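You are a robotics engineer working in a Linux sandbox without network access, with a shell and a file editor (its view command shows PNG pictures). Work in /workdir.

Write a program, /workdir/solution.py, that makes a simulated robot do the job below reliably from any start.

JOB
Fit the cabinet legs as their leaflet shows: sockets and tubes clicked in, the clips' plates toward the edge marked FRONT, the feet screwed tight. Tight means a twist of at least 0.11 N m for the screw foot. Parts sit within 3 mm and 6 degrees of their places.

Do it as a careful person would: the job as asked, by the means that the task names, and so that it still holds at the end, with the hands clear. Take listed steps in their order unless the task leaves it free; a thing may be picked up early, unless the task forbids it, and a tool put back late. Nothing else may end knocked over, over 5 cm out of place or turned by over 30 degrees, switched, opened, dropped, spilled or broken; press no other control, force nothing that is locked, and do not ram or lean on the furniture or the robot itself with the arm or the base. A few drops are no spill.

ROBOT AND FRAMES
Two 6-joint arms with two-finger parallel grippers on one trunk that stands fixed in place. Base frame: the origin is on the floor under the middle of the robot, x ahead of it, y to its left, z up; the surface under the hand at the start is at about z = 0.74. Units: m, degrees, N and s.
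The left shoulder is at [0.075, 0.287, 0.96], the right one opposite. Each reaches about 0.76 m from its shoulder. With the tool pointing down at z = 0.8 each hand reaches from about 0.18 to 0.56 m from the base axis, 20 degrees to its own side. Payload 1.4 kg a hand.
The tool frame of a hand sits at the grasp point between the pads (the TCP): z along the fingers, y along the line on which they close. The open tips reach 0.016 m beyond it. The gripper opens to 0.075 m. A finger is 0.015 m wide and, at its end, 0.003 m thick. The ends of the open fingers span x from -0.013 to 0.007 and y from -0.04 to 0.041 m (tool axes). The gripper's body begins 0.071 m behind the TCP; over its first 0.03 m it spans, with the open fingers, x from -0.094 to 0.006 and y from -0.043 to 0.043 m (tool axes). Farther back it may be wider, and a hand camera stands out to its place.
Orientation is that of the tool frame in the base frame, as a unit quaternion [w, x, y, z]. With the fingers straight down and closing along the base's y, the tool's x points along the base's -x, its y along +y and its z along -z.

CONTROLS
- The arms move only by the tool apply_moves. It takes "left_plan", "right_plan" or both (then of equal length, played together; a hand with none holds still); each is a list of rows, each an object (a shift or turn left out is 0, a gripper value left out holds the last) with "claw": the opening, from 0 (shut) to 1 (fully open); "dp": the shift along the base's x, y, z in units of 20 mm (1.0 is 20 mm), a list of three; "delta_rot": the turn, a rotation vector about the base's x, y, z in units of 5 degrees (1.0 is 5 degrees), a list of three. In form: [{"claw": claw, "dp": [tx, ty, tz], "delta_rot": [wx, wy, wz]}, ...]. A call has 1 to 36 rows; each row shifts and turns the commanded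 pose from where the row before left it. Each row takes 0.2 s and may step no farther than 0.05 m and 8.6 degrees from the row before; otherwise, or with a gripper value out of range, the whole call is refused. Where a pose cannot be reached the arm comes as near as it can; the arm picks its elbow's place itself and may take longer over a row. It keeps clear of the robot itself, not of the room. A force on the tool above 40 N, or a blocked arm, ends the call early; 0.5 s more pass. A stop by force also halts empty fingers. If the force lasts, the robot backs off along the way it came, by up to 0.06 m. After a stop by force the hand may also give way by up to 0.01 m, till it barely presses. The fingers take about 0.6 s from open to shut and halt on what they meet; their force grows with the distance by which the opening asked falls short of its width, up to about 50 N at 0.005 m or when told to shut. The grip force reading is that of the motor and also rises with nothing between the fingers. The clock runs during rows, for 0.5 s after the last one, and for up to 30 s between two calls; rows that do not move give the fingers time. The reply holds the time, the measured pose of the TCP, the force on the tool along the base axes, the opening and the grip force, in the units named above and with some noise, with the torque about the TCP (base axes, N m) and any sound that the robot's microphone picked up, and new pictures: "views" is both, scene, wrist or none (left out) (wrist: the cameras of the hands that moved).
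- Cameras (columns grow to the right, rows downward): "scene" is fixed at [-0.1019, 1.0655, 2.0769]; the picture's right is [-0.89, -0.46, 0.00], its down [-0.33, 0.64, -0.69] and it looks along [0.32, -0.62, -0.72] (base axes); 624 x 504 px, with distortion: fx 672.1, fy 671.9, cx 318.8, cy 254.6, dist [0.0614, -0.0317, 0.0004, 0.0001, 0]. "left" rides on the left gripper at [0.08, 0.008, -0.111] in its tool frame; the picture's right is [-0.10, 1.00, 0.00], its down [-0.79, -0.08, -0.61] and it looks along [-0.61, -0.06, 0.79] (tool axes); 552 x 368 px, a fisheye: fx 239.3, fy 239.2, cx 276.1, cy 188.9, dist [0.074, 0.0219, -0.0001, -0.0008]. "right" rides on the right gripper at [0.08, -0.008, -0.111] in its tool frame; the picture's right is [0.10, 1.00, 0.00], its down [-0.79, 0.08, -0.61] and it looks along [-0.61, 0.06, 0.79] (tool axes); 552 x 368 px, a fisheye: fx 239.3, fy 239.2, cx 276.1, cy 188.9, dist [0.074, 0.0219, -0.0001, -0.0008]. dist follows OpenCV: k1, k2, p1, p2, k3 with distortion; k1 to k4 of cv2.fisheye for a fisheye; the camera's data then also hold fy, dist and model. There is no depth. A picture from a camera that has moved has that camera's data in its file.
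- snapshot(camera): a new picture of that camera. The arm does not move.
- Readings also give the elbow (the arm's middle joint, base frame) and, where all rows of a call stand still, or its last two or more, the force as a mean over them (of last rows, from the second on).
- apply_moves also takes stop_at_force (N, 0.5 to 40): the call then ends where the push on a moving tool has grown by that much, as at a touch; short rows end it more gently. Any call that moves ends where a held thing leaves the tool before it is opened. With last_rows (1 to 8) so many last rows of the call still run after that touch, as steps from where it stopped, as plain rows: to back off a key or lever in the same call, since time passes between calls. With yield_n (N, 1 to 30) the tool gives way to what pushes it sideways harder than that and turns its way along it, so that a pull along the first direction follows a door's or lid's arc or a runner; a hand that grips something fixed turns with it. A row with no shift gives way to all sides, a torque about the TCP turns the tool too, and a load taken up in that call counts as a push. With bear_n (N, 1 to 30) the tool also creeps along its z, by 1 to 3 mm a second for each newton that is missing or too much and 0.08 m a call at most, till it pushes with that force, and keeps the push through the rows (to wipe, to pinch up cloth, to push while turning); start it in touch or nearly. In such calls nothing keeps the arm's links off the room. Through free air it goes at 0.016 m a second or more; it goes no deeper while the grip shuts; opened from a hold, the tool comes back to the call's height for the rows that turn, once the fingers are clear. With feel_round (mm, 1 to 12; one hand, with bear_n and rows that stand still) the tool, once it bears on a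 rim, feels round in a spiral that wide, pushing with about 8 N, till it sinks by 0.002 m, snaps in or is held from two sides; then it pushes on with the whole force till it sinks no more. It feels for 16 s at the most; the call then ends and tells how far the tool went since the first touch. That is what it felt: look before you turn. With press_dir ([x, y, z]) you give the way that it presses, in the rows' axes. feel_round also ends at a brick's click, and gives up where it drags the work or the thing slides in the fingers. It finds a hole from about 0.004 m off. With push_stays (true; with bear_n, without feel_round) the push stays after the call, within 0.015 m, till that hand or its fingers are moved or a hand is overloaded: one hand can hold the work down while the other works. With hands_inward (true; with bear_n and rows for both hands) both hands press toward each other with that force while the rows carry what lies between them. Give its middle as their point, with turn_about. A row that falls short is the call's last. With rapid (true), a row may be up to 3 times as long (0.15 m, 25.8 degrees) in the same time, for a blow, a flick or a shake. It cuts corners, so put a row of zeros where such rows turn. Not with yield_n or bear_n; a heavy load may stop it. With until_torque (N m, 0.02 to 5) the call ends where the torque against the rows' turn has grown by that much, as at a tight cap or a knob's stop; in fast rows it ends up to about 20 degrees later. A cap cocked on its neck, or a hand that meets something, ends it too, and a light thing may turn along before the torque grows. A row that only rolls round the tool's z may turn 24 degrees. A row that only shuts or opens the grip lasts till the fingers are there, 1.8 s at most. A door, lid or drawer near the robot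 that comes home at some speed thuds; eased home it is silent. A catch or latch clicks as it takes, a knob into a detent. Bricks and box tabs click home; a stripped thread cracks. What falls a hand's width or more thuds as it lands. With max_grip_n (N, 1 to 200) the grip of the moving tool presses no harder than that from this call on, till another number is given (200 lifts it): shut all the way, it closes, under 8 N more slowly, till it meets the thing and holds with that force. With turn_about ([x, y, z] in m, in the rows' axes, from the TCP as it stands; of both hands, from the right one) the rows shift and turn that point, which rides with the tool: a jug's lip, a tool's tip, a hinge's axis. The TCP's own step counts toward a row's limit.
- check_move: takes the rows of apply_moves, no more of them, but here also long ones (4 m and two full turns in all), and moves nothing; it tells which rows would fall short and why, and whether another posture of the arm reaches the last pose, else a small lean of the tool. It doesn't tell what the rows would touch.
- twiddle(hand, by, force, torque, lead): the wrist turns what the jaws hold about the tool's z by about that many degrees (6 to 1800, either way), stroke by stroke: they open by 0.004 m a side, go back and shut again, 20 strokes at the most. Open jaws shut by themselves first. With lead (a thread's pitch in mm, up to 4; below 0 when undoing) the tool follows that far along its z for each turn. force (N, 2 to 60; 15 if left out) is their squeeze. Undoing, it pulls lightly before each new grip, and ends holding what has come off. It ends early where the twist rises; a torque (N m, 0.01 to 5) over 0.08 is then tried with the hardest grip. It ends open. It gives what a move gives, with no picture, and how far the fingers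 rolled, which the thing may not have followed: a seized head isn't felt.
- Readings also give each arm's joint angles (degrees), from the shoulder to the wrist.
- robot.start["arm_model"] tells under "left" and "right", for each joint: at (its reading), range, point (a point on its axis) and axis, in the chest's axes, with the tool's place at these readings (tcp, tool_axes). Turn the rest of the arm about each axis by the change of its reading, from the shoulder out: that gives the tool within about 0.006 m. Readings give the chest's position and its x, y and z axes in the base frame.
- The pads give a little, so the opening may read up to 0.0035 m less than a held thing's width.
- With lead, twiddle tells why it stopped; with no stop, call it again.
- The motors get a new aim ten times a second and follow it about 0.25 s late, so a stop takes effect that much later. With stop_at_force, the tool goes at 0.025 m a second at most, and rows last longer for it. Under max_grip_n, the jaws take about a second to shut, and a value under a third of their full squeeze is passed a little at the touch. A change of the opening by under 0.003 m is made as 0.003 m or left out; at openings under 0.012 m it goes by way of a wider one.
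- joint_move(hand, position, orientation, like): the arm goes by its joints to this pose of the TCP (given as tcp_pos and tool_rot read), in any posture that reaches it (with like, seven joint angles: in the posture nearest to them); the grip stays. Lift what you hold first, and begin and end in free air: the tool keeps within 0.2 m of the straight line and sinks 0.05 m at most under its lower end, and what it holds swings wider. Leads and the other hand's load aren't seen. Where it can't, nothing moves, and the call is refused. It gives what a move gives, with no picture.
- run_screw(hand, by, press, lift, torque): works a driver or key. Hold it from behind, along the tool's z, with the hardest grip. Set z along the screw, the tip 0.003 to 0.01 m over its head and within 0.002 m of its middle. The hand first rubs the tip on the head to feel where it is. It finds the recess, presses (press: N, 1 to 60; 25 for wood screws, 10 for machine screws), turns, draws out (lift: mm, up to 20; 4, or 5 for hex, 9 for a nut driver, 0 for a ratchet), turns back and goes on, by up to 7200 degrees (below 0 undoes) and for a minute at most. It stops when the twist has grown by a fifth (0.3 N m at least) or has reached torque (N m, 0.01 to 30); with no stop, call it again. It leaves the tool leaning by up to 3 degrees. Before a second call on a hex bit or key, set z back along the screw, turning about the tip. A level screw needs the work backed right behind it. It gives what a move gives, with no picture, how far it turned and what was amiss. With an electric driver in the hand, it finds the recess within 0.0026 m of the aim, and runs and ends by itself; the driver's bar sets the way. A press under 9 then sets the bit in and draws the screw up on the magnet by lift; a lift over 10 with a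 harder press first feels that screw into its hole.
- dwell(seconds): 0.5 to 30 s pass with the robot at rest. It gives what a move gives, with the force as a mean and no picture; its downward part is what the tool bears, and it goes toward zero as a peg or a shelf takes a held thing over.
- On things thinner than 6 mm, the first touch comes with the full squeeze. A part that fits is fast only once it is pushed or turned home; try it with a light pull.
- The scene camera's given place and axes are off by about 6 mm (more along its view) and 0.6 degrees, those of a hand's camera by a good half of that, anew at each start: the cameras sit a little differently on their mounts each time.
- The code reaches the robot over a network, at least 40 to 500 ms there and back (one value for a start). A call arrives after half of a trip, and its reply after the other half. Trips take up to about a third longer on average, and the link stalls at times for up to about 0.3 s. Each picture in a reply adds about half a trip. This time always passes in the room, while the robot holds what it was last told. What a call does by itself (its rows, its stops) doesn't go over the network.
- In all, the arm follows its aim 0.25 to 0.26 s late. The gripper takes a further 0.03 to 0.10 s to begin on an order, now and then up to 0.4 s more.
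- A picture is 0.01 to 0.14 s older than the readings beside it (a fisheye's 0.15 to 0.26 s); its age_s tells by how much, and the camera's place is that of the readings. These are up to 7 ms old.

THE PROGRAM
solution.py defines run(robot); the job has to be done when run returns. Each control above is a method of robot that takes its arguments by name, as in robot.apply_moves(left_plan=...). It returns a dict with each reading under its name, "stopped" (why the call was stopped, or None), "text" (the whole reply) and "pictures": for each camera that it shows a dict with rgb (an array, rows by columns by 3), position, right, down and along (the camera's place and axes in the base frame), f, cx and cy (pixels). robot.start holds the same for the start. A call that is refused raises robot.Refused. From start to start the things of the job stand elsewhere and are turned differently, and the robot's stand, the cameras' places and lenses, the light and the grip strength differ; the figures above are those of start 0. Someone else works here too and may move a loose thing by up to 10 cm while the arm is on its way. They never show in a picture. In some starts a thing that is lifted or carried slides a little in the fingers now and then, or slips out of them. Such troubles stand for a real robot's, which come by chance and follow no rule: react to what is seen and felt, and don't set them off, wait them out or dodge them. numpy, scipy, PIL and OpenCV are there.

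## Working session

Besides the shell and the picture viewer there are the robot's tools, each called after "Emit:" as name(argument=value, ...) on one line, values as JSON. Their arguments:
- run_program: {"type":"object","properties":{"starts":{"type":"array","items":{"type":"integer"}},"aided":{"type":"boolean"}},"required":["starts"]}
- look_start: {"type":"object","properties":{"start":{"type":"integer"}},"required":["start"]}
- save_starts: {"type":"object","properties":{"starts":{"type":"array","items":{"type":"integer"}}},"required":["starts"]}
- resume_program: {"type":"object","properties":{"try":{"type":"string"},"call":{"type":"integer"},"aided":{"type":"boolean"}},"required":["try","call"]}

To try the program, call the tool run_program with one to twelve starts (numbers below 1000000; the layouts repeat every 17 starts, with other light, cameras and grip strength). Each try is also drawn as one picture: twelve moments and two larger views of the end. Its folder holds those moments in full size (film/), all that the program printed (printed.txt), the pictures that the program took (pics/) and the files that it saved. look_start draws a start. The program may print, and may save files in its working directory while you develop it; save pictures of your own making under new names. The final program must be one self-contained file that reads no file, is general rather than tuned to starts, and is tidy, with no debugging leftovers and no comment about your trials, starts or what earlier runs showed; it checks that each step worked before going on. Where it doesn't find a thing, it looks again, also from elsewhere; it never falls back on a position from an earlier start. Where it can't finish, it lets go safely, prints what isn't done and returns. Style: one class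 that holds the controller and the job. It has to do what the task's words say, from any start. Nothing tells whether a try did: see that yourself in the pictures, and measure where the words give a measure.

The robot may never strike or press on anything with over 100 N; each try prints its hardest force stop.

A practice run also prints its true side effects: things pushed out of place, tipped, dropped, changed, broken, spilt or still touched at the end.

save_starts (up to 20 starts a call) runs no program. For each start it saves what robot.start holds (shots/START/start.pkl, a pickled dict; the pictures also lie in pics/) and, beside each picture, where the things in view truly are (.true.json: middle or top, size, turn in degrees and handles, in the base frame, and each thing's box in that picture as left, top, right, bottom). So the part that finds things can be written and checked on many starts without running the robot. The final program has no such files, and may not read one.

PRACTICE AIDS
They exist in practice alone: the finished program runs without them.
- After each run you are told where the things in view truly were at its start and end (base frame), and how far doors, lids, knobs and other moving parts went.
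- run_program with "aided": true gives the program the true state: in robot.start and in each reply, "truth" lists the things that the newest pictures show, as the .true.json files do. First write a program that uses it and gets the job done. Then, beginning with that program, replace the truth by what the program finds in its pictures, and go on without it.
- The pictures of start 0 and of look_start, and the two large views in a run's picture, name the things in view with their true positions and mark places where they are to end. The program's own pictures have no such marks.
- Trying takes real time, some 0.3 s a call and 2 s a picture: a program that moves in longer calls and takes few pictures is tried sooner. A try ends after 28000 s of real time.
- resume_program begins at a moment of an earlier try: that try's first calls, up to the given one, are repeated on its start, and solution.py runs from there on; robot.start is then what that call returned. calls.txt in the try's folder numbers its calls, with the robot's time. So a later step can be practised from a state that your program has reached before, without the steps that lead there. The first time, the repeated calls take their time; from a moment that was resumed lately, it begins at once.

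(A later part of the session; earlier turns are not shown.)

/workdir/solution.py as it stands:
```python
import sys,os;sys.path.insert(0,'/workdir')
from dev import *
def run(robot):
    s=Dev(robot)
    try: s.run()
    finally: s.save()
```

```bash
cd /workdir && ls && wc -l src/*.py && cat build.py
```

```text
__pycache__
a.txt
b.txt
build.py
cal.pkl
cal1.py
cal2.py
cal3.py
cal4.py
cal5.py
cal6.py
col1.py
col2.py
col3.py
core0.py
core1.py
cv1.py
dev.py
dims.py
dims2.py
fake.py
full.py
grip1.py
hist.py
holes.py
k1.py
kin.py
lib.py
mont.py
p1.py
p2.py
p3.py
p4.py
p5.py
p6.py
p7.py
pics
prep_sets.py
rep.py
runs
selfc.py
sets
shots
solution.py
src
start0
tab.py
  257 src/c1_motion.py
  217 src/c2_sight.py
  278 src/c3_find.py
  113 src/c4_plan.py
  382 src/c5_handle.py
   23 src/colour.py
  254 src/geo.py
  157 src/model.py
  102 src/shape.py
 1783 total
import glob,re,sys
def build(final):
    out=''
    for f in ['geo','shape','model','colour']:
        try: s=open(f'/workdir/src/{f}.py').read()
        except FileNotFoundError: continue
        out+=re.sub(r'^from src\.\w+ import \*\n','',s)
    for i,f in enumerate(sorted(glob.glob('/workdir/src/c[0-9]*.py'))):
        s=re.sub(r'^from src\.\w+ import \*\n','',open(f).read())
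        out+=s if i==0 else s.split('class LegFitter:\n',1)[1]
    if final: out=''.join(l for l in out.splitlines(True) if not l.rstrip().endswith('# DBG'))
    return out
open('/workdir/full.py','w').write(build(False))
if 'final' in sys.argv: open('/workdir/solution.py','w').write(build(True))
```

```bash
cd /workdir && cat src/geo.py src/shape.py src/model.py src/colour.py
```

```text
"""Fits four cabinet legs to their floor panel: sockets, tubes, plinth clips and screw feet.

The hand cameras are calibrated against the panel's holes. Parts are found by their shapes, grasped,
measured again in the fingers and fitted in the leaflet's order; every step is checked before the next.
"""
import itertools
from types import SimpleNamespace

import cv2
import numpy as np
from scipy import ndimage
from scipy.sparse.csgraph import shortest_path
from scipy.spatial import ConvexHull
from scipy.spatial.transform import Rotation

DEG = np.pi / 180
UP = np.array([0.0, 0.0, 1.0])
HANDS = ("left", "right")


# ---------------------------------------------------------------- geometry

def rotation(v):
    """Rotation matrices of rotation vectors."""
    v = np.asarray(v, float)
    angle = np.linalg.norm(v, axis=-1)[..., None, None] + 1e-12
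    k = np.zeros(v.shape[:-1] + (3, 3))
    k[..., 0, 1], k[..., 0, 2], k[..., 1, 2] = -v[..., 2], v[..., 1], -v[..., 0]
    k = k - np.swapaxes(k, -1, -2)
    return np.eye(3) + np.sin(angle) / angle * k + (1 - np.cos(angle)) / angle ** 2 * (k @ k)


def rotvec(r):
    """Rotation vectors of rotation matrices (turns under half a circle)."""
    s = 0.5 * np.stack([r[..., 2, 1] - r[..., 1, 2], r[..., 0, 2] - r[..., 2, 0],
                        r[..., 1, 0] - r[..., 0, 1]], -1)
    sine = np.linalg.norm(s, axis=-1, keepdims=True) + 1e-12
    cosine = (r[..., 0, 0] + r[..., 1, 1] + r[..., 2, 2] - 1)[..., None] / 2
    return s * np.arctan2(sine, cosine) / sine


def frame(p=(0, 0, 0), r=np.eye(3)):
    """4 x 4 poses of positions and rotation matrices."""
    p, r = np.asarray(p, float), np.asarray(r, float)
    t = np.zeros(np.broadcast_shapes(p.shape[:-1], r.shape[:-2]) + (4, 4))
    t[..., :3, :3], t[..., :3, 3], t[..., 3, 3] = r, p, 1
    return t


def turn(x=0.0, y=0.0, z=0.0):
    return frame(r=rotation(np.stack(np.broadcast_arrays(x, y, z), -1)))


def shift(x=0.0, y=0.0, z=0.0):
    return frame(np.stack(np.broadcast_arrays(x, y, z), -1))


def inverse(t):
    r = np.swapaxes(t[..., :3, :3], -1, -2)
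    return frame(-(r @ t[..., :3, 3:])[..., 0], r)


def apply(t, points):
    """Points moved by a pose, or by each of several poses."""
    if t.ndim == 2:
        return np.asarray(points) @ t[:3, :3].T + t[:3, 3]
    return np.asarray(points) @ np.swapaxes(t[..., :3, :3], -1, -2) + t[..., None, :3, 3]


def twist(v):
    v = np.asarray(v, float)
    return frame(v[..., :3], rotation(v[..., 3:]))


def untwist(t):
    return np.concatenate([t[..., :3, 3], rotvec(t[..., :3, :3])], -1)


def unit(v):
    return v / (np.linalg.norm(v, axis=-1, keepdims=True) + 1e-12)


def wrap(angle, period=2 * np.pi):
    return (angle + period / 2) % period - period / 2


def heading(t):
    return np.arctan2(t[1, 0] - t[0, 1], t[0, 0] + t[1, 1])


def angle_between(a, b):
    return np.arctan2(np.linalg.norm(np.cross(a, b)), np.dot(a, b))


def aligning(a, b):
    """The smallest rotation that takes direction a to direction b."""
    return rotation(unit(np.cross(a, b)) * angle_between(a, b))


def blend(a, b, f):
    f = np.asarray(f, float)[..., None]
    return frame(a[:3, 3] + f * (b[:3, 3] - a[:3, 3]),
                 rotation(f * rotvec(b[:3, :3] @ a[:3, :3].T)) @ a[:3, :3])


def gauss_newton(residuals, x, steps=5):
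    """Least squares on a function that takes a batch of parameter vectors."""
    for _ in range(steps):
        r = residuals(np.vstack([x, x + 1e-5 * np.eye(len(x))]))
        jacobian = (r[1:] - r[0]).T / 1e-5
        x = x - np.linalg.solve(jacobian.T @ jacobian + 1e-9 * np.eye(len(x)), jacobian.T @ r[0])
    return x, jacobian.T @ jacobian


# ---------------------------------------------------------------- the arms

FINGERS_DOWN = turn(y=np.pi)
ARM_BASE = {"left": np.array([0.06, 0.3, 0.96]), "right": np.array([0.06, -0.3, 0.96])}
LINKS = np.array([[0, 0, 0], [0.02, 0, 0], [0, 0, 0.264], [0.245, 0, 0.06], [0, 0, -0.0739], [0, 0, 0]])
JOINT_AXES = np.array([[0, 0, 1.0], [0, 1, 0], [0, 1, 0], [0, 1, 0], [-1, 0, 0], [0, 0, -1]])
JOINT_ZERO = np.array([0, 0, 90, 90, 90, 0]) * DEG
JOINT_LOW = np.array([-140, -88, 30, -88, 25, -118]) * DEG
JOINT_HIGH = np.array([140, 118, 175, 88, 155, 118]) * DEG
WRIST_TO_TCP = np.array([0.044, 0, 0.1664])

# An arm's errors, as mean and spread: joint zeros, play, sag per N m, shift and lean of each link,
# and the seat of the camera.
ERROR_MEAN = np.concatenate([
    np.zeros(6), np.array([-0.07, -0.06, -0.01, -0.09, -0.13, -0.26]) * DEG,
    np.array([0, 0.05, 0, 0.4, 0.8, 0]) * DEG, [0, 0, -0.0025], np.zeros(15), [0, -0.76 * DEG, 0], np.zeros(21)])
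ERROR_SPREAD = np.concatenate([
    np.array([1.6, 0.3, 0.3, 2.5, 2.0, 2.5]) * DEG, np.array([0.04, 0.02, 0.02, 0.06, 0.04, 0.18]) * DEG,
    np.array([0.001, 0.02, 0.03, 0.15, 0.45, 0.01]) * DEG, [0.002, 0.002, 0.0025], [0.0005] * 15,
    [0.3 * DEG] * 3, [0.15 * DEG] * 15, [0.0025, 0.0025, 0.0045], [0.25 * DEG] * 3])


def link_frames(hand, q, errors=None):
    """The frames of the six links and of the tool for joint angles q."""
    t, frames = frame(ARM_BASE[hand]), []
    for j in range(6):
        link = frame(LINKS[j], rotation((q[..., j, None] - JOINT_ZERO[j]) * JOINT_AXES[j]))
        if errors is not None:
            t = t @ frame(errors[..., 18 + 3 * j:21 + 3 * j], rotation(errors[..., 36 + 3 * j:39 + 3 * j]))
        t = t @ link
        frames.append(t)
    return frames + [t @ FINGERS_DOWN @ frame(WRIST_TO_TCP)]


def forward(hand, q):
    return link_frames(hand, q)[-1]


def backward(hand, t):
    """Joint angles that reach tool poses t with the elbow up; NaN where they are too far."""
    wrist = t[..., :3, 3] - t[..., :3, :3] @ WRIST_TO_TCP - ARM_BASE[hand]
    q1 = np.arctan2(wrist[..., 1], wrist[..., 0])
    m = rotation(-q1[..., None] * UP) @ t[..., :3, :3] @ FINGERS_DOWN[:3, :3]
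    pitch = np.arctan2(m[..., 0, 2], m[..., 2, 2])
    out = np.hypot(wrist[..., 0], wrist[..., 1]) - LINKS[1, 0] - LINKS[4, 2] * np.sin(pitch)
    up = wrist[..., 2] - LINKS[4, 2] * np.cos(pitch)
    upper, fore = LINKS[2, 2], np.linalg.norm(LINKS[3])
    cosine = (out ** 2 + up ** 2 - upper ** 2 - fore ** 2) / (2 * upper * fore)
    bend = np.arccos(np.where(np.abs(cosine) <= 1, cosine, np.nan))
    q2 = np.arctan2(out, up) - np.arctan2(fore * np.sin(bend), upper + fore * np.cos(bend))
    q3 = bend + np.arctan2(LINKS[3, 2], LINKS[3, 0])
    return np.stack([q1, q2, q3, pitch + np.pi - q2 - q3, np.pi / 2 + np.arcsin(np.clip(m[..., 1, 2], -1, 1)),
                     -np.arctan2(m[..., 1, 0], m[..., 1, 1])], -1)


def joint_margin(q):
    """How far the nearest joint is from its end; negative where there is no solution."""
    return np.nan_to_num(np.minimum(q - JOINT_LOW, JOINT_HIGH - q).min(-1), nan=-1.0)


def gravity_torques(hand, q):
    frames = link_frames(hand, q)
    at = [f[..., :3, 3] for f in frames]
    masses = [(1, 1.5, (at[1] + at[2]) / 2), (2, 1.0, (at[2] + at[3]) / 2), (3, 0.9, at[4]),
              (5, 0.8, (frames[6] @ [-0.035, 0, -0.1, 1])[..., :3])]
    torques = np.zeros(q.shape)
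    for link, mass, place in masses:
        for j in range(1, link + 1):
            axis = frames[j][..., :3, :3] @ JOINT_AXES[j]
            torques[..., j] += (axis * np.cross(place - at[j], -9.81 * mass * UP)).sum(-1)
    return torques


def true_tool(hand, q, play, errors, torques=None):
    """Where the tool truly is when the motors read q."""
    torques = gravity_torques(hand, q) if torques is None else torques
    q = q + errors[..., :6] + errors[..., 6:12] * play + errors[..., 12:18] * torques
    return link_frames(hand, q, errors)[-1]


# ---------------------------------------------------------------- cameras

def project(lens, x):
    """Pixels of points given in the camera's frame."""
    k = lens["dist"]
    if lens["model"] == "fisheye":
        r = np.hypot(x[..., 0], x[..., 1]) + 1e-12
        a = np.arctan2(r, x[..., 2])
        s = a * a
        scale = a * (1 + s * (k[0] + s * (k[1] + s * (k[2] + s * k[3])))) / r
    else:
        depth = np.maximum(x[..., 2], 1e-3)
        s = np.minimum((x[..., 0] ** 2 + x[..., 1] ** 2) / depth ** 2, 1.0)
        scale = (1 + s * (k[0] + s * (k[1] + s * k[4]))) / depth
    return np.stack([lens["f"] * x[..., 0] * scale + lens["cx"] - 0.5,
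                     lens["fy"] * x[..., 1] * scale + lens["cy"] - 0.5], -1)


def rays(lens, uv):
    """Unit directions, in the camera's frame, of pixels."""
    k = lens["dist"]
    x, y = (uv[..., 0] + 0.5 - lens["cx"]) / lens["f"], (uv[..., 1] + 0.5 - lens["cy"]) / lens["fy"]
    seen = np.hypot(x, y) + 1e-12
    terms = (k[0], k[1], k[2], k[3]) if lens["model"] == "fisheye" else (k[0], k[1], k[4], 0.0)
    a = np.linspace(0, 1.6 if lens["model"] == "fisheye" else 1.0, 800)
    a = np.interp(seen, a * (1 + sum(c * a ** (2 * i + 2) for i, c in enumerate(terms))), a)
    if lens["model"] != "fisheye":
        a = np.arctan(a)
    return np.stack([x / seen * np.sin(a), y / seen * np.sin(a), np.cos(a)], -1)


def sample(image, uv):
    """Bilinear values of an image at pixels of any shape."""
    flat = uv.reshape(-1, 2).astype(np.float32)
    count = len(flat)
    flat = np.resize(flat, (count // 1000 + 1, 1000, 2))
    values = cv2.remap(image, flat, None, cv2.INTER_LINEAR, borderMode=cv2.BORDER_REPLICATE)
    return values.reshape((-1,) + image.shape[2:])[:count].reshape(uv.shape[:-1] + image.shape[2:])


def dark_spots(rgb):
    """Middles of small dark spots on a pale ground."""
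    grey = cv2.GaussianBlur(rgb.astype(np.float32).mean(2), (0, 0), 0.6)
    ground = cv2.morphologyEx(grey, cv2.MORPH_CLOSE, cv2.getStructuringElement(cv2.MORPH_ELLIPSE, (33, 33)))
    _, labels, stats, _ = cv2.connectedComponentsWithStats((grey < 0.62 * ground).astype(np.uint8))
    square, cross = np.ones((3, 3), np.uint8), cv2.getStructuringElement(cv2.MORPH_CROSS, (3, 3))
    spots = []
    for i, (x, y, w, h, area) in enumerate(stats):
        if not (5 <= area <= 700 and area > 0.5 * w * h and max(w, h) <= 3 * min(w, h)
                and 4 <= x <= grey.shape[1] - w - 4 and 4 <= y <= grey.shape[0] - h - 4):
            continue
        box = np.s_[y - 4:y + h + 4, x - 4:x + w + 4]
        spot = cv2.dilate(cv2.dilate((labels[box] == i).astype(np.uint8), square), cross)
        around = grey[box][cv2.dilate(spot, square) > spot]
        level = np.median(around)
        weight = np.clip((0.85 * level - grey[box]) / (0.3 * level), 0, 1) * spot
        if level > 35 and around.min() > 0.7 * level and weight.sum() > 1:
            rows, columns = np.mgrid[box]
            spots.append([(weight * columns).sum() / weight.sum(), (weight * rows).sum() / weight.sum()])
    return np.array(spots).reshape(-1, 2)
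from src.geo import *


# ---------------------------------------------------------------- shapes

def cylinder(radius, low, high, bore=0.0, x=0.0, y=0.0):
    return ("cylinder", x / 1000, y / 1000, radius / 1000, bore / 1000, low / 1000, high / 1000)


def box(x, y, z):
    return ("box", np.array([x[0], y[0], z[0]]) / 1000, np.array([x[1], y[1], z[1]]) / 1000)


def first_hit(solids, eye, direction):
    """How far along each direction from the eye the solids are first met; inf for a miss."""
    direction = np.where(np.abs(direction) < 1e-9, 1e-9, direction)
    nearest = np.full(direction.shape[:-1], np.inf)
    for solid in solids:
        if solid[0] == "box":
            a, b = (solid[1] - eye) / direction, (solid[2] - eye) / direction
            enter, leave = np.minimum(a, b).max(-1), np.maximum(a, b).min(-1)
        else:
            _, x, y, radius, bore, low, high = solid
            flat = direction[..., 0] ** 2 + direction[..., 1] ** 2
            middle = ((x - eye[0]) * direction[..., 0] + (y - eye[1]) * direction[..., 1]) / flat
            miss = ((x - eye[0]) ** 2 + (y - eye[1]) ** 2) / flat - middle ** 2
            half, hollow = (np.sqrt(np.maximum(r * r / flat - miss, 0)) for r in (radius, bore))
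            a, b = (low - eye[2]) / direction[..., 2], (high - eye[2]) / direction[..., 2]
            enter, leave = np.maximum(middle - half, np.minimum(a, b)), np.minimum(middle + half, np.maximum(a, b))
            enter = np.where(np.abs(enter - middle) < hollow, middle + hollow, enter)
        nearest = np.where((enter < leave) & (enter > 0), np.minimum(nearest, enter), nearest)
    return nearest


def outline(solids, rings, eye, step):
    """Points on the edges that the eye sees, their tangents, the way to the background, and which
    of them lie on the rings (round edges on a top face, darker inside)."""
    pieces = []

    def line(a, b, outward):
        n = max(2, int(np.linalg.norm(b - a) / step))
        pieces.append((a + (b - a) * ((np.arange(n) + 0.5) / n)[:, None], np.tile(unit(b - a), (n, 1)),
                       np.tile(outward, (n, 1)), np.zeros(n, bool)))

    def circle(middle, radius):
        a = np.linspace(0, 2 * np.pi, max(12, int(2 * np.pi * radius / step)), endpoint=False)
        radial = np.stack([np.cos(a), np.sin(a), 0 * a], 1)
        return middle + radius * radial, np.cross(UP, radial), radial

    for solid in solids:
        if solid[0] == "box":
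            for along, a, b in itertools.product(range(3), (1, 2), (1, 2)):
                i, j = (along + 1) % 3, (along + 2) % 3
                start, end, outward = solid[1].copy(), solid[2].copy(), np.zeros(3)
                start[i] = end[i] = solid[a][i]
                start[j] = end[j] = solid[b][j]
                outward[i], outward[j] = 2 * a - 3, 2 * b - 3
                if (outward[i] * (eye[i] - start[i]) > 0) != (outward[j] * (eye[j] - start[j]) > 0):
                    line(start, end, unit(outward))
            continue
        _, x, y, radius, bore, low, high = solid
        for (z, cap), (r, side) in itertools.product(((low, -1), (high, 1)), ((radius, 1), (bore, -1))):
            if r > 0:
                points, tangents, radial = circle(np.array([x, y, z]), r)
                keep = (side * (radial * (eye - points)).sum(1) > 0) != (cap * (eye[2] - z) > 0)
                pieces.append((points[keep], tangents[keep], unit(side * radial + cap * UP)[keep],
                               np.zeros(keep.sum(), bool)))
        distance = np.hypot(eye[0] - x, eye[1] - y)
        if distance > 1.05 * radius:
            for a in np.arctan2(eye[1] - y, eye[0] - x) + np.array([1, -1]) * np.arccos(radius / distance):
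                radial = np.array([np.cos(a), np.sin(a), 0])
                line(radius * radial + [x, y, low], radius * radial + [x, y, high], radial)
    for radius, middle in rings:
        if unit(eye - middle)[2] > 0.3:
            points, tangents, radial = circle(middle, radius)
            pieces.append((points, tangents, radial, np.ones(len(points), bool)))
    points, tangents, outward, inner = (np.concatenate(p) for p in zip(*pieces))
    sight = unit(points - eye)
    away = unit(np.cross(sight, tangents))
    away *= np.sign((away * outward).sum(1))[:, None]
    clear = np.isinf(first_hit(solids, eye, points + 0.3 * step * away - eye))
    keep = np.where(inner, True, clear)
    return points[keep], tangents[keep], away[keep], inner[keep]


def edge_offsets(image, at, normal, span):
    """Where along each normal the image rises most, and by what share of its level there."""
    steps = np.arange(-span - 1, span + 1.01, 0.5)
    line = at[:, None] + steps[:, None] * normal[:, None]
    side = normal[:, None, ::-1] * [1, -1]
    profile = (sample(image, line) + sample(image, line + side) + sample(image, line - side)) / 3
    rise = profile[:, 4:] - profile[:, :-4]
    steps = steps[2:-2]
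    best = np.argmax((rise * np.exp(-0.5 * (steps / (0.9 * span)) ** 2))[:, 1:-1], 1) + 1
    rows = np.arange(len(at))
    for _ in range(2):
        best = np.clip(best + (rise[rows, best + 1] > rise[rows, best]) - (rise[rows, best - 1] > rise[rows, best]),
                       1, len(steps) - 2)
    a, b, c = rise[rows, best - 1], rise[rows, best], rise[rows, best + 1]
    peak = (b >= a) & (b >= c)
    return (steps[best] + 0.25 * np.clip((a - c) / np.minimum(a - 2 * b + c, -1e-6), -2, 2),
            b * peak / (np.abs(profile[rows, best + 2]) + 0.1))
from src.shape import *


def distance(solids, points):
    """How far points are from the solids; negative inside. Bores count as filled."""
    nearest = np.full(points.shape[:-1], np.inf)
    for solid in solids:
        if solid[0] == "box":
            gap = np.maximum(solid[1] - points, points - solid[2])
        else:
            _, x, y, radius, _, low, high = solid
            gap = np.stack([np.hypot(points[..., 0] - x, points[..., 1] - y) - radius,
                            np.maximum(low - points[..., 2], points[..., 2] - high)], -1)
        nearest = np.minimum(nearest, np.linalg.norm(np.maximum(gap, 0), axis=-1) + np.minimum(gap.max(-1), 0))
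    return nearest


def surface(solids):
    """Points spread over the outside of the solids."""
    points = []
    for solid in solids:
        if solid[0] == "box":
            points += itertools.product(*zip(solid[1], solid[2]))
            continue
        _, x, y, radius, _, low, high = solid
        for a in np.linspace(0, 2 * np.pi, 4 if radius < 0.005 else 12, endpoint=False):
            points += [(x + radius * np.cos(a), y + radius * np.sin(a), z)
                       for z in np.linspace(low, high, 2 + int((high - low) / 0.03))]
    return np.array(points)


# ---------------------------------------------------------------- the kit and the gripper (mm)

TABLE = 0.74
PANEL_TOP = TABLE + 0.018
LEGS = np.array([[-0.125, -0.072], [0.125, -0.072], [-0.125, 0.072], [0.125, 0.072]])  # the front pair first
PEGS = np.array([[-0.014, -0.014], [-0.014, 0.014], [0.014, -0.014], [0.014, 0.014]])
HOLES = np.c_[(LEGS[:, None] + PEGS).reshape(-1, 2), np.zeros(16)]
LABEL = np.array(list(itertools.product((-0.05, -0.045, 0.045, 0.05), (-0.107, -0.099, -0.091), [0])))

SOLIDS = {
    "socket": [cylinder(29, 9, 13), cylinder(18.85, 13, 37.6)]
    + [cylinder(4.4, 0, 9, x=x, y=y) for x, y in 1000 * PEGS],
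    "tube": [cylinder(13.8, 0, 23), cylinder(15.85, 23, 84.3)],
    "clip": [cylinder(20.9, 0, 15.7, 16.6), box((-5.7, 5.7), (-32.3, -20), (0, 15.7)),
             box((-20.7, 20.7), (-35.8, -32.3), (0, 21.7))],
    "foot": [cylinder(9, 0, 25), cylinder(23.85, 25, 36.8)],
    "panel": [box((-170.2, 170.2), (-118.3, 118.3), (-17, 0))],
    "block": [box((-60, 60), (-60, 60), (0, 26.5))]}
RINGS = {"socket": [(0.0142, 0.0376 * UP)], "tube": [(0.0105, 0.0843 * UP)], "foot": [(0.0188, 0.0378 * UP)],
         "panel": [(0.0047, hole) for hole in HOLES]}
COLOURS = ("grey", "orange", "wood", "white", "green")
COLOUR = {"socket": "grey", "tube": "grey", "foot": "grey", "clip": "orange", "block": "wood", "panel": "white"}
SURFACES = {kind: surface(solids) for kind, solids in SOLIDS.items()}
CORES = {kind: np.vstack([points, (points + points.mean(0)) / 2]) for kind, points in SURFACES.items()}


def resting(kind, x=0.0, y=0.0, lift=0.0):
    """The pose of a thing turned by so many degrees, lying on a level surface with its middle over the origin."""
    pose = turn(x * DEG, y * DEG)
    points = apply(pose, SURFACES[kind])
    return shift(*-points.mean(0)[:2], lift - points[:, 2].min()) @ pose


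# The ways each thing can lie, the proper one first, and in how many headings to look for it.
RESTS = {"block": [(resting("block"), 25)],
         "socket": [(resting("socket"), 1), (resting("socket", 112), 12), (resting("socket", 180), 1)],
         "tube": [(resting("tube"), 1), (resting("tube", 90), 24)],
         "foot": [(resting("foot"), 1), (resting("foot", 59), 12), (resting("foot", 90), 12),
                  (resting("foot", 180), 1), (resting("foot", lift=0.007), 1)],
         "clip": [(resting("clip"), 24), (resting("clip", 174), 24), (resting("clip", 90), 12),
                  (resting("clip", y=90), 12), (resting("clip", y=-90), 12)]}
ORDER = ("socket", "tube", "clip", "foot")
COUNTS = {"socket": 4, "tube": 4, "foot": 4, "clip": 2, "block": 1}

# Sections of a finger: place along it, its two edges and its thickness.
FINGER = np.array([[16, -2, 7, 3], [0, -13, 7, 6], [-20, -30, 7, 11], [-40, -56, 7, 18],
                   [-55, -85, 7, 25], [-71, -90, 7, 25]]) / 1000
ROBOT_STAND = [box((-100, 163), (-435, 435), (813, 851))] + [
    cylinder(56, 851, 990, x=60, y=y) for y in (-300, 300)]


def hand_spheres(gap):
    """Middles and radii of spheres that fill out the gripper at this opening, in the tool frame."""
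    spheres = []
    for z in np.array([16, 8, 0, -10, -20, -30, -42, -55, -71]) / 1000:
        low, high, thick = (np.interp(-z, -FINGER[:, 0], FINGER[:, k]) for k in (1, 2, 3))
        spheres += [(x, side * (gap / 2 + y), z, 0) for x in np.linspace(low, high, int((high - low) / 0.016) + 2)
                    for side in (-1, 1) for y in (0, thick)]
    spheres += [(x, y, -0.088, 0.019) for x in np.linspace(-0.08, -0.008, 4) for y in np.linspace(-0.034, 0.034, 4)]
    spheres += [(-0.044, 0, z, 0.038) for z in (-0.125, -0.166)]
    spheres += [(x, 0, -0.135, 0.014) for x in (0, 0.03, 0.055)] + [(0.085, 0, -0.122, 0.024)]
    return np.array(spheres)


def hand_mask(lens, mount, gap):
    """Where a hand's camera sees its own gripper, or nothing."""
    rows, columns = np.mgrid[:lens["size"][0], :lens["size"][1]]
    mask = (np.hypot(columns - lens["cx"], rows - lens["cy"]) > 1.15 * lens["f"]).astype(np.uint8)
    mask[:2] = mask[-2:] = 1
    hulls = [list(itertools.product((-0.094, 0.006), (-0.05, 0, 0.05), (-0.066, -0.13)))]
    for side, i in itertools.product((-1, 1), range(len(FINGER) - 1)):
        hulls.append([(x, side * (gap / 2 + y), z) for z, low, high, thick in FINGER[i:i + 2]
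                      for x in (low, high) for y in (0, thick)])
    for hull in hulls:
        corners = project(lens, apply(inverse(mount), hull)).round().astype(np.int32)
        cv2.fillConvexPoly(mask, cv2.convexHull(corners), 1)
    return cv2.dilate(mask, np.ones((7, 7), np.uint8)).astype(np.float32)


def tool_pose(place, yaw=0.0, lean=0.0):
    """The tool at a place; with a lean the fingers point away from the camera's side."""
    return frame(place) @ turn(z=yaw) @ turn(y=-np.asarray(lean)) @ FINGERS_DOWN


CELL = 0.005
MAP_CORNER = np.array([0.1, -0.8, TABLE + CELL / 2])
SPACE = (MAP_CORNER + CELL * np.moveaxis(np.mgrid[:150, :280, :22], 0, -1)).astype(np.float32)
MAP = SPACE[:, :, 0].astype(float)
OPEN = 0.075


# How each part is held and fitted: the width between the pads, the height of their touch on the part and how far
# beyond the TCP it lies, the grip; its turns that look the same; the height of its seat over the panel, how far
# over that it first meets its place, and the best and the extreme leans of the tool in fitting it.
PARTS = {
    "socket": SimpleNamespace(width=0.0377, height=0.030, beyond=0.007, grip=50, symmetry=4, seat=-0.009,
                              entry=0.009, leans=np.array([18, 35, 52]) * DEG),
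    "tube": SimpleNamespace(width=0.0317, height=0.068, beyond=0.005, grip=50, symmetry=24, seat=0.005,
                            entry=0.0235, leans=np.array([-22, 10, 52]) * DEG),
    "clip": SimpleNamespace(width=0.0418, height=0.011, beyond=0.0105, grip=50, symmetry=1, seat=0.0286,
                            entry=0.0607, leans=np.array([-22, 10, 42]) * DEG),
    "foot": SimpleNamespace(width=0.0477, height=0.031, beyond=0.009, grip=30, symmetry=24, seat=0.0702,
                            entry=0.019, leans=np.array([-22, 5, 52]) * DEG)}
SLACK = 0.018  # the fingers open by so much more than a part's width
RISE = 0.035  # the hand comes and goes so high over its work
PITCH = 0.003
THREAD = 0.012  # a foot that is set into its tube stands so far over its seat
STROKE_STEP = 8 * DEG
STIFFNESS = np.array([300, 300, 160, 11, 11, 8])  # of the joints, N m per radian
DRAG = np.array([0.08, 0.24, 0.15, 0.6, 0.56, 0.66]) * DEG  # how far friction holds each joint behind its aim


def grasps_of(kind):
    """Poses of the tool in a part's frame, and a number that grasps share if the part's symmetry makes them alike."""
    part = PARTS[kind]
    around, lean = np.mgrid[:24, -15:16].reshape(2, -1)
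    tools = tool_pose(part.height * UP, around * 15 * DEG, lean * 10 * DEG) @ shift(-0.001, 0, -part.beyond)
    able = np.full(len(tools), True)
    for gap, least in ((part.width + 0.004, 0.0015), (part.width + SLACK, 0.004)):
        spheres = hand_spheres(gap)
        able &= (distance(SOLIDS[kind], apply(tools, spheres[:, :3])) - spheres[:, 3]).min(1) > least
    families = np.unique((around % (24 // part.symmetry) + 24 * lean)[able], return_inverse=True)[1]
    return tools[able], families


GRASPS = {kind: grasps_of(kind) for kind in PARTS}
from src.model import *


# ---------------------------------------------------------------- colours

def colour_maps(rgb, white):
    """For each colour of thing, an image that rises across its outline, and one that says where it is."""
    rgb = rgb.astype(np.float32) / white.astype(np.float32)
    red, green, blue = np.moveaxis(rgb, -1, 0)
    light, greenness = rgb.mean(2), cv2.GaussianBlur(green - (red + blue) / 2, (0, 0), 0.8)
    table = (greenness > 0.06 * light) & (greenness < 0.14 * light) & (light > 0.25)
    gain = 0.6 / np.percentile(light[table], 60) if table.sum() > 4000 else 1.0
    light, greenness, redness, warmth = (np.float32(gain) * a for a in (light, greenness, red - green, red - blue))
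    edges = {"light": light, "grey": light + 3 * greenness + 1.5 * np.maximum(redness - 0.05, 0),
             "orange": 0.6 - redness, "wood": 0.6 - warmth, "white": 1.2 - light + 5 * greenness}
    light, greenness, redness, warmth, grey = (
        cv2.GaussianBlur(a, (0, 0), 0.8) for a in (light, greenness, redness, warmth, edges["grey"]))
    level = light + 0.05
    masks = {"grey": (0.56 - grey) / 0.14, "orange": (redness / level - 0.25) / 0.2,
             "wood": np.minimum(warmth / level - 0.18, 0.3 - redness / level) / 0.08,
             "white": np.minimum((light - 0.4) / 0.1, (0.065 - greenness / level) / 0.02),
             "green": np.minimum((light - 0.15) / 0.1, (greenness / level - 0.045) / 0.02)}
    return edges, np.clip(np.stack([masks[colour] for colour in COLOURS], -1), 0, 1)
```

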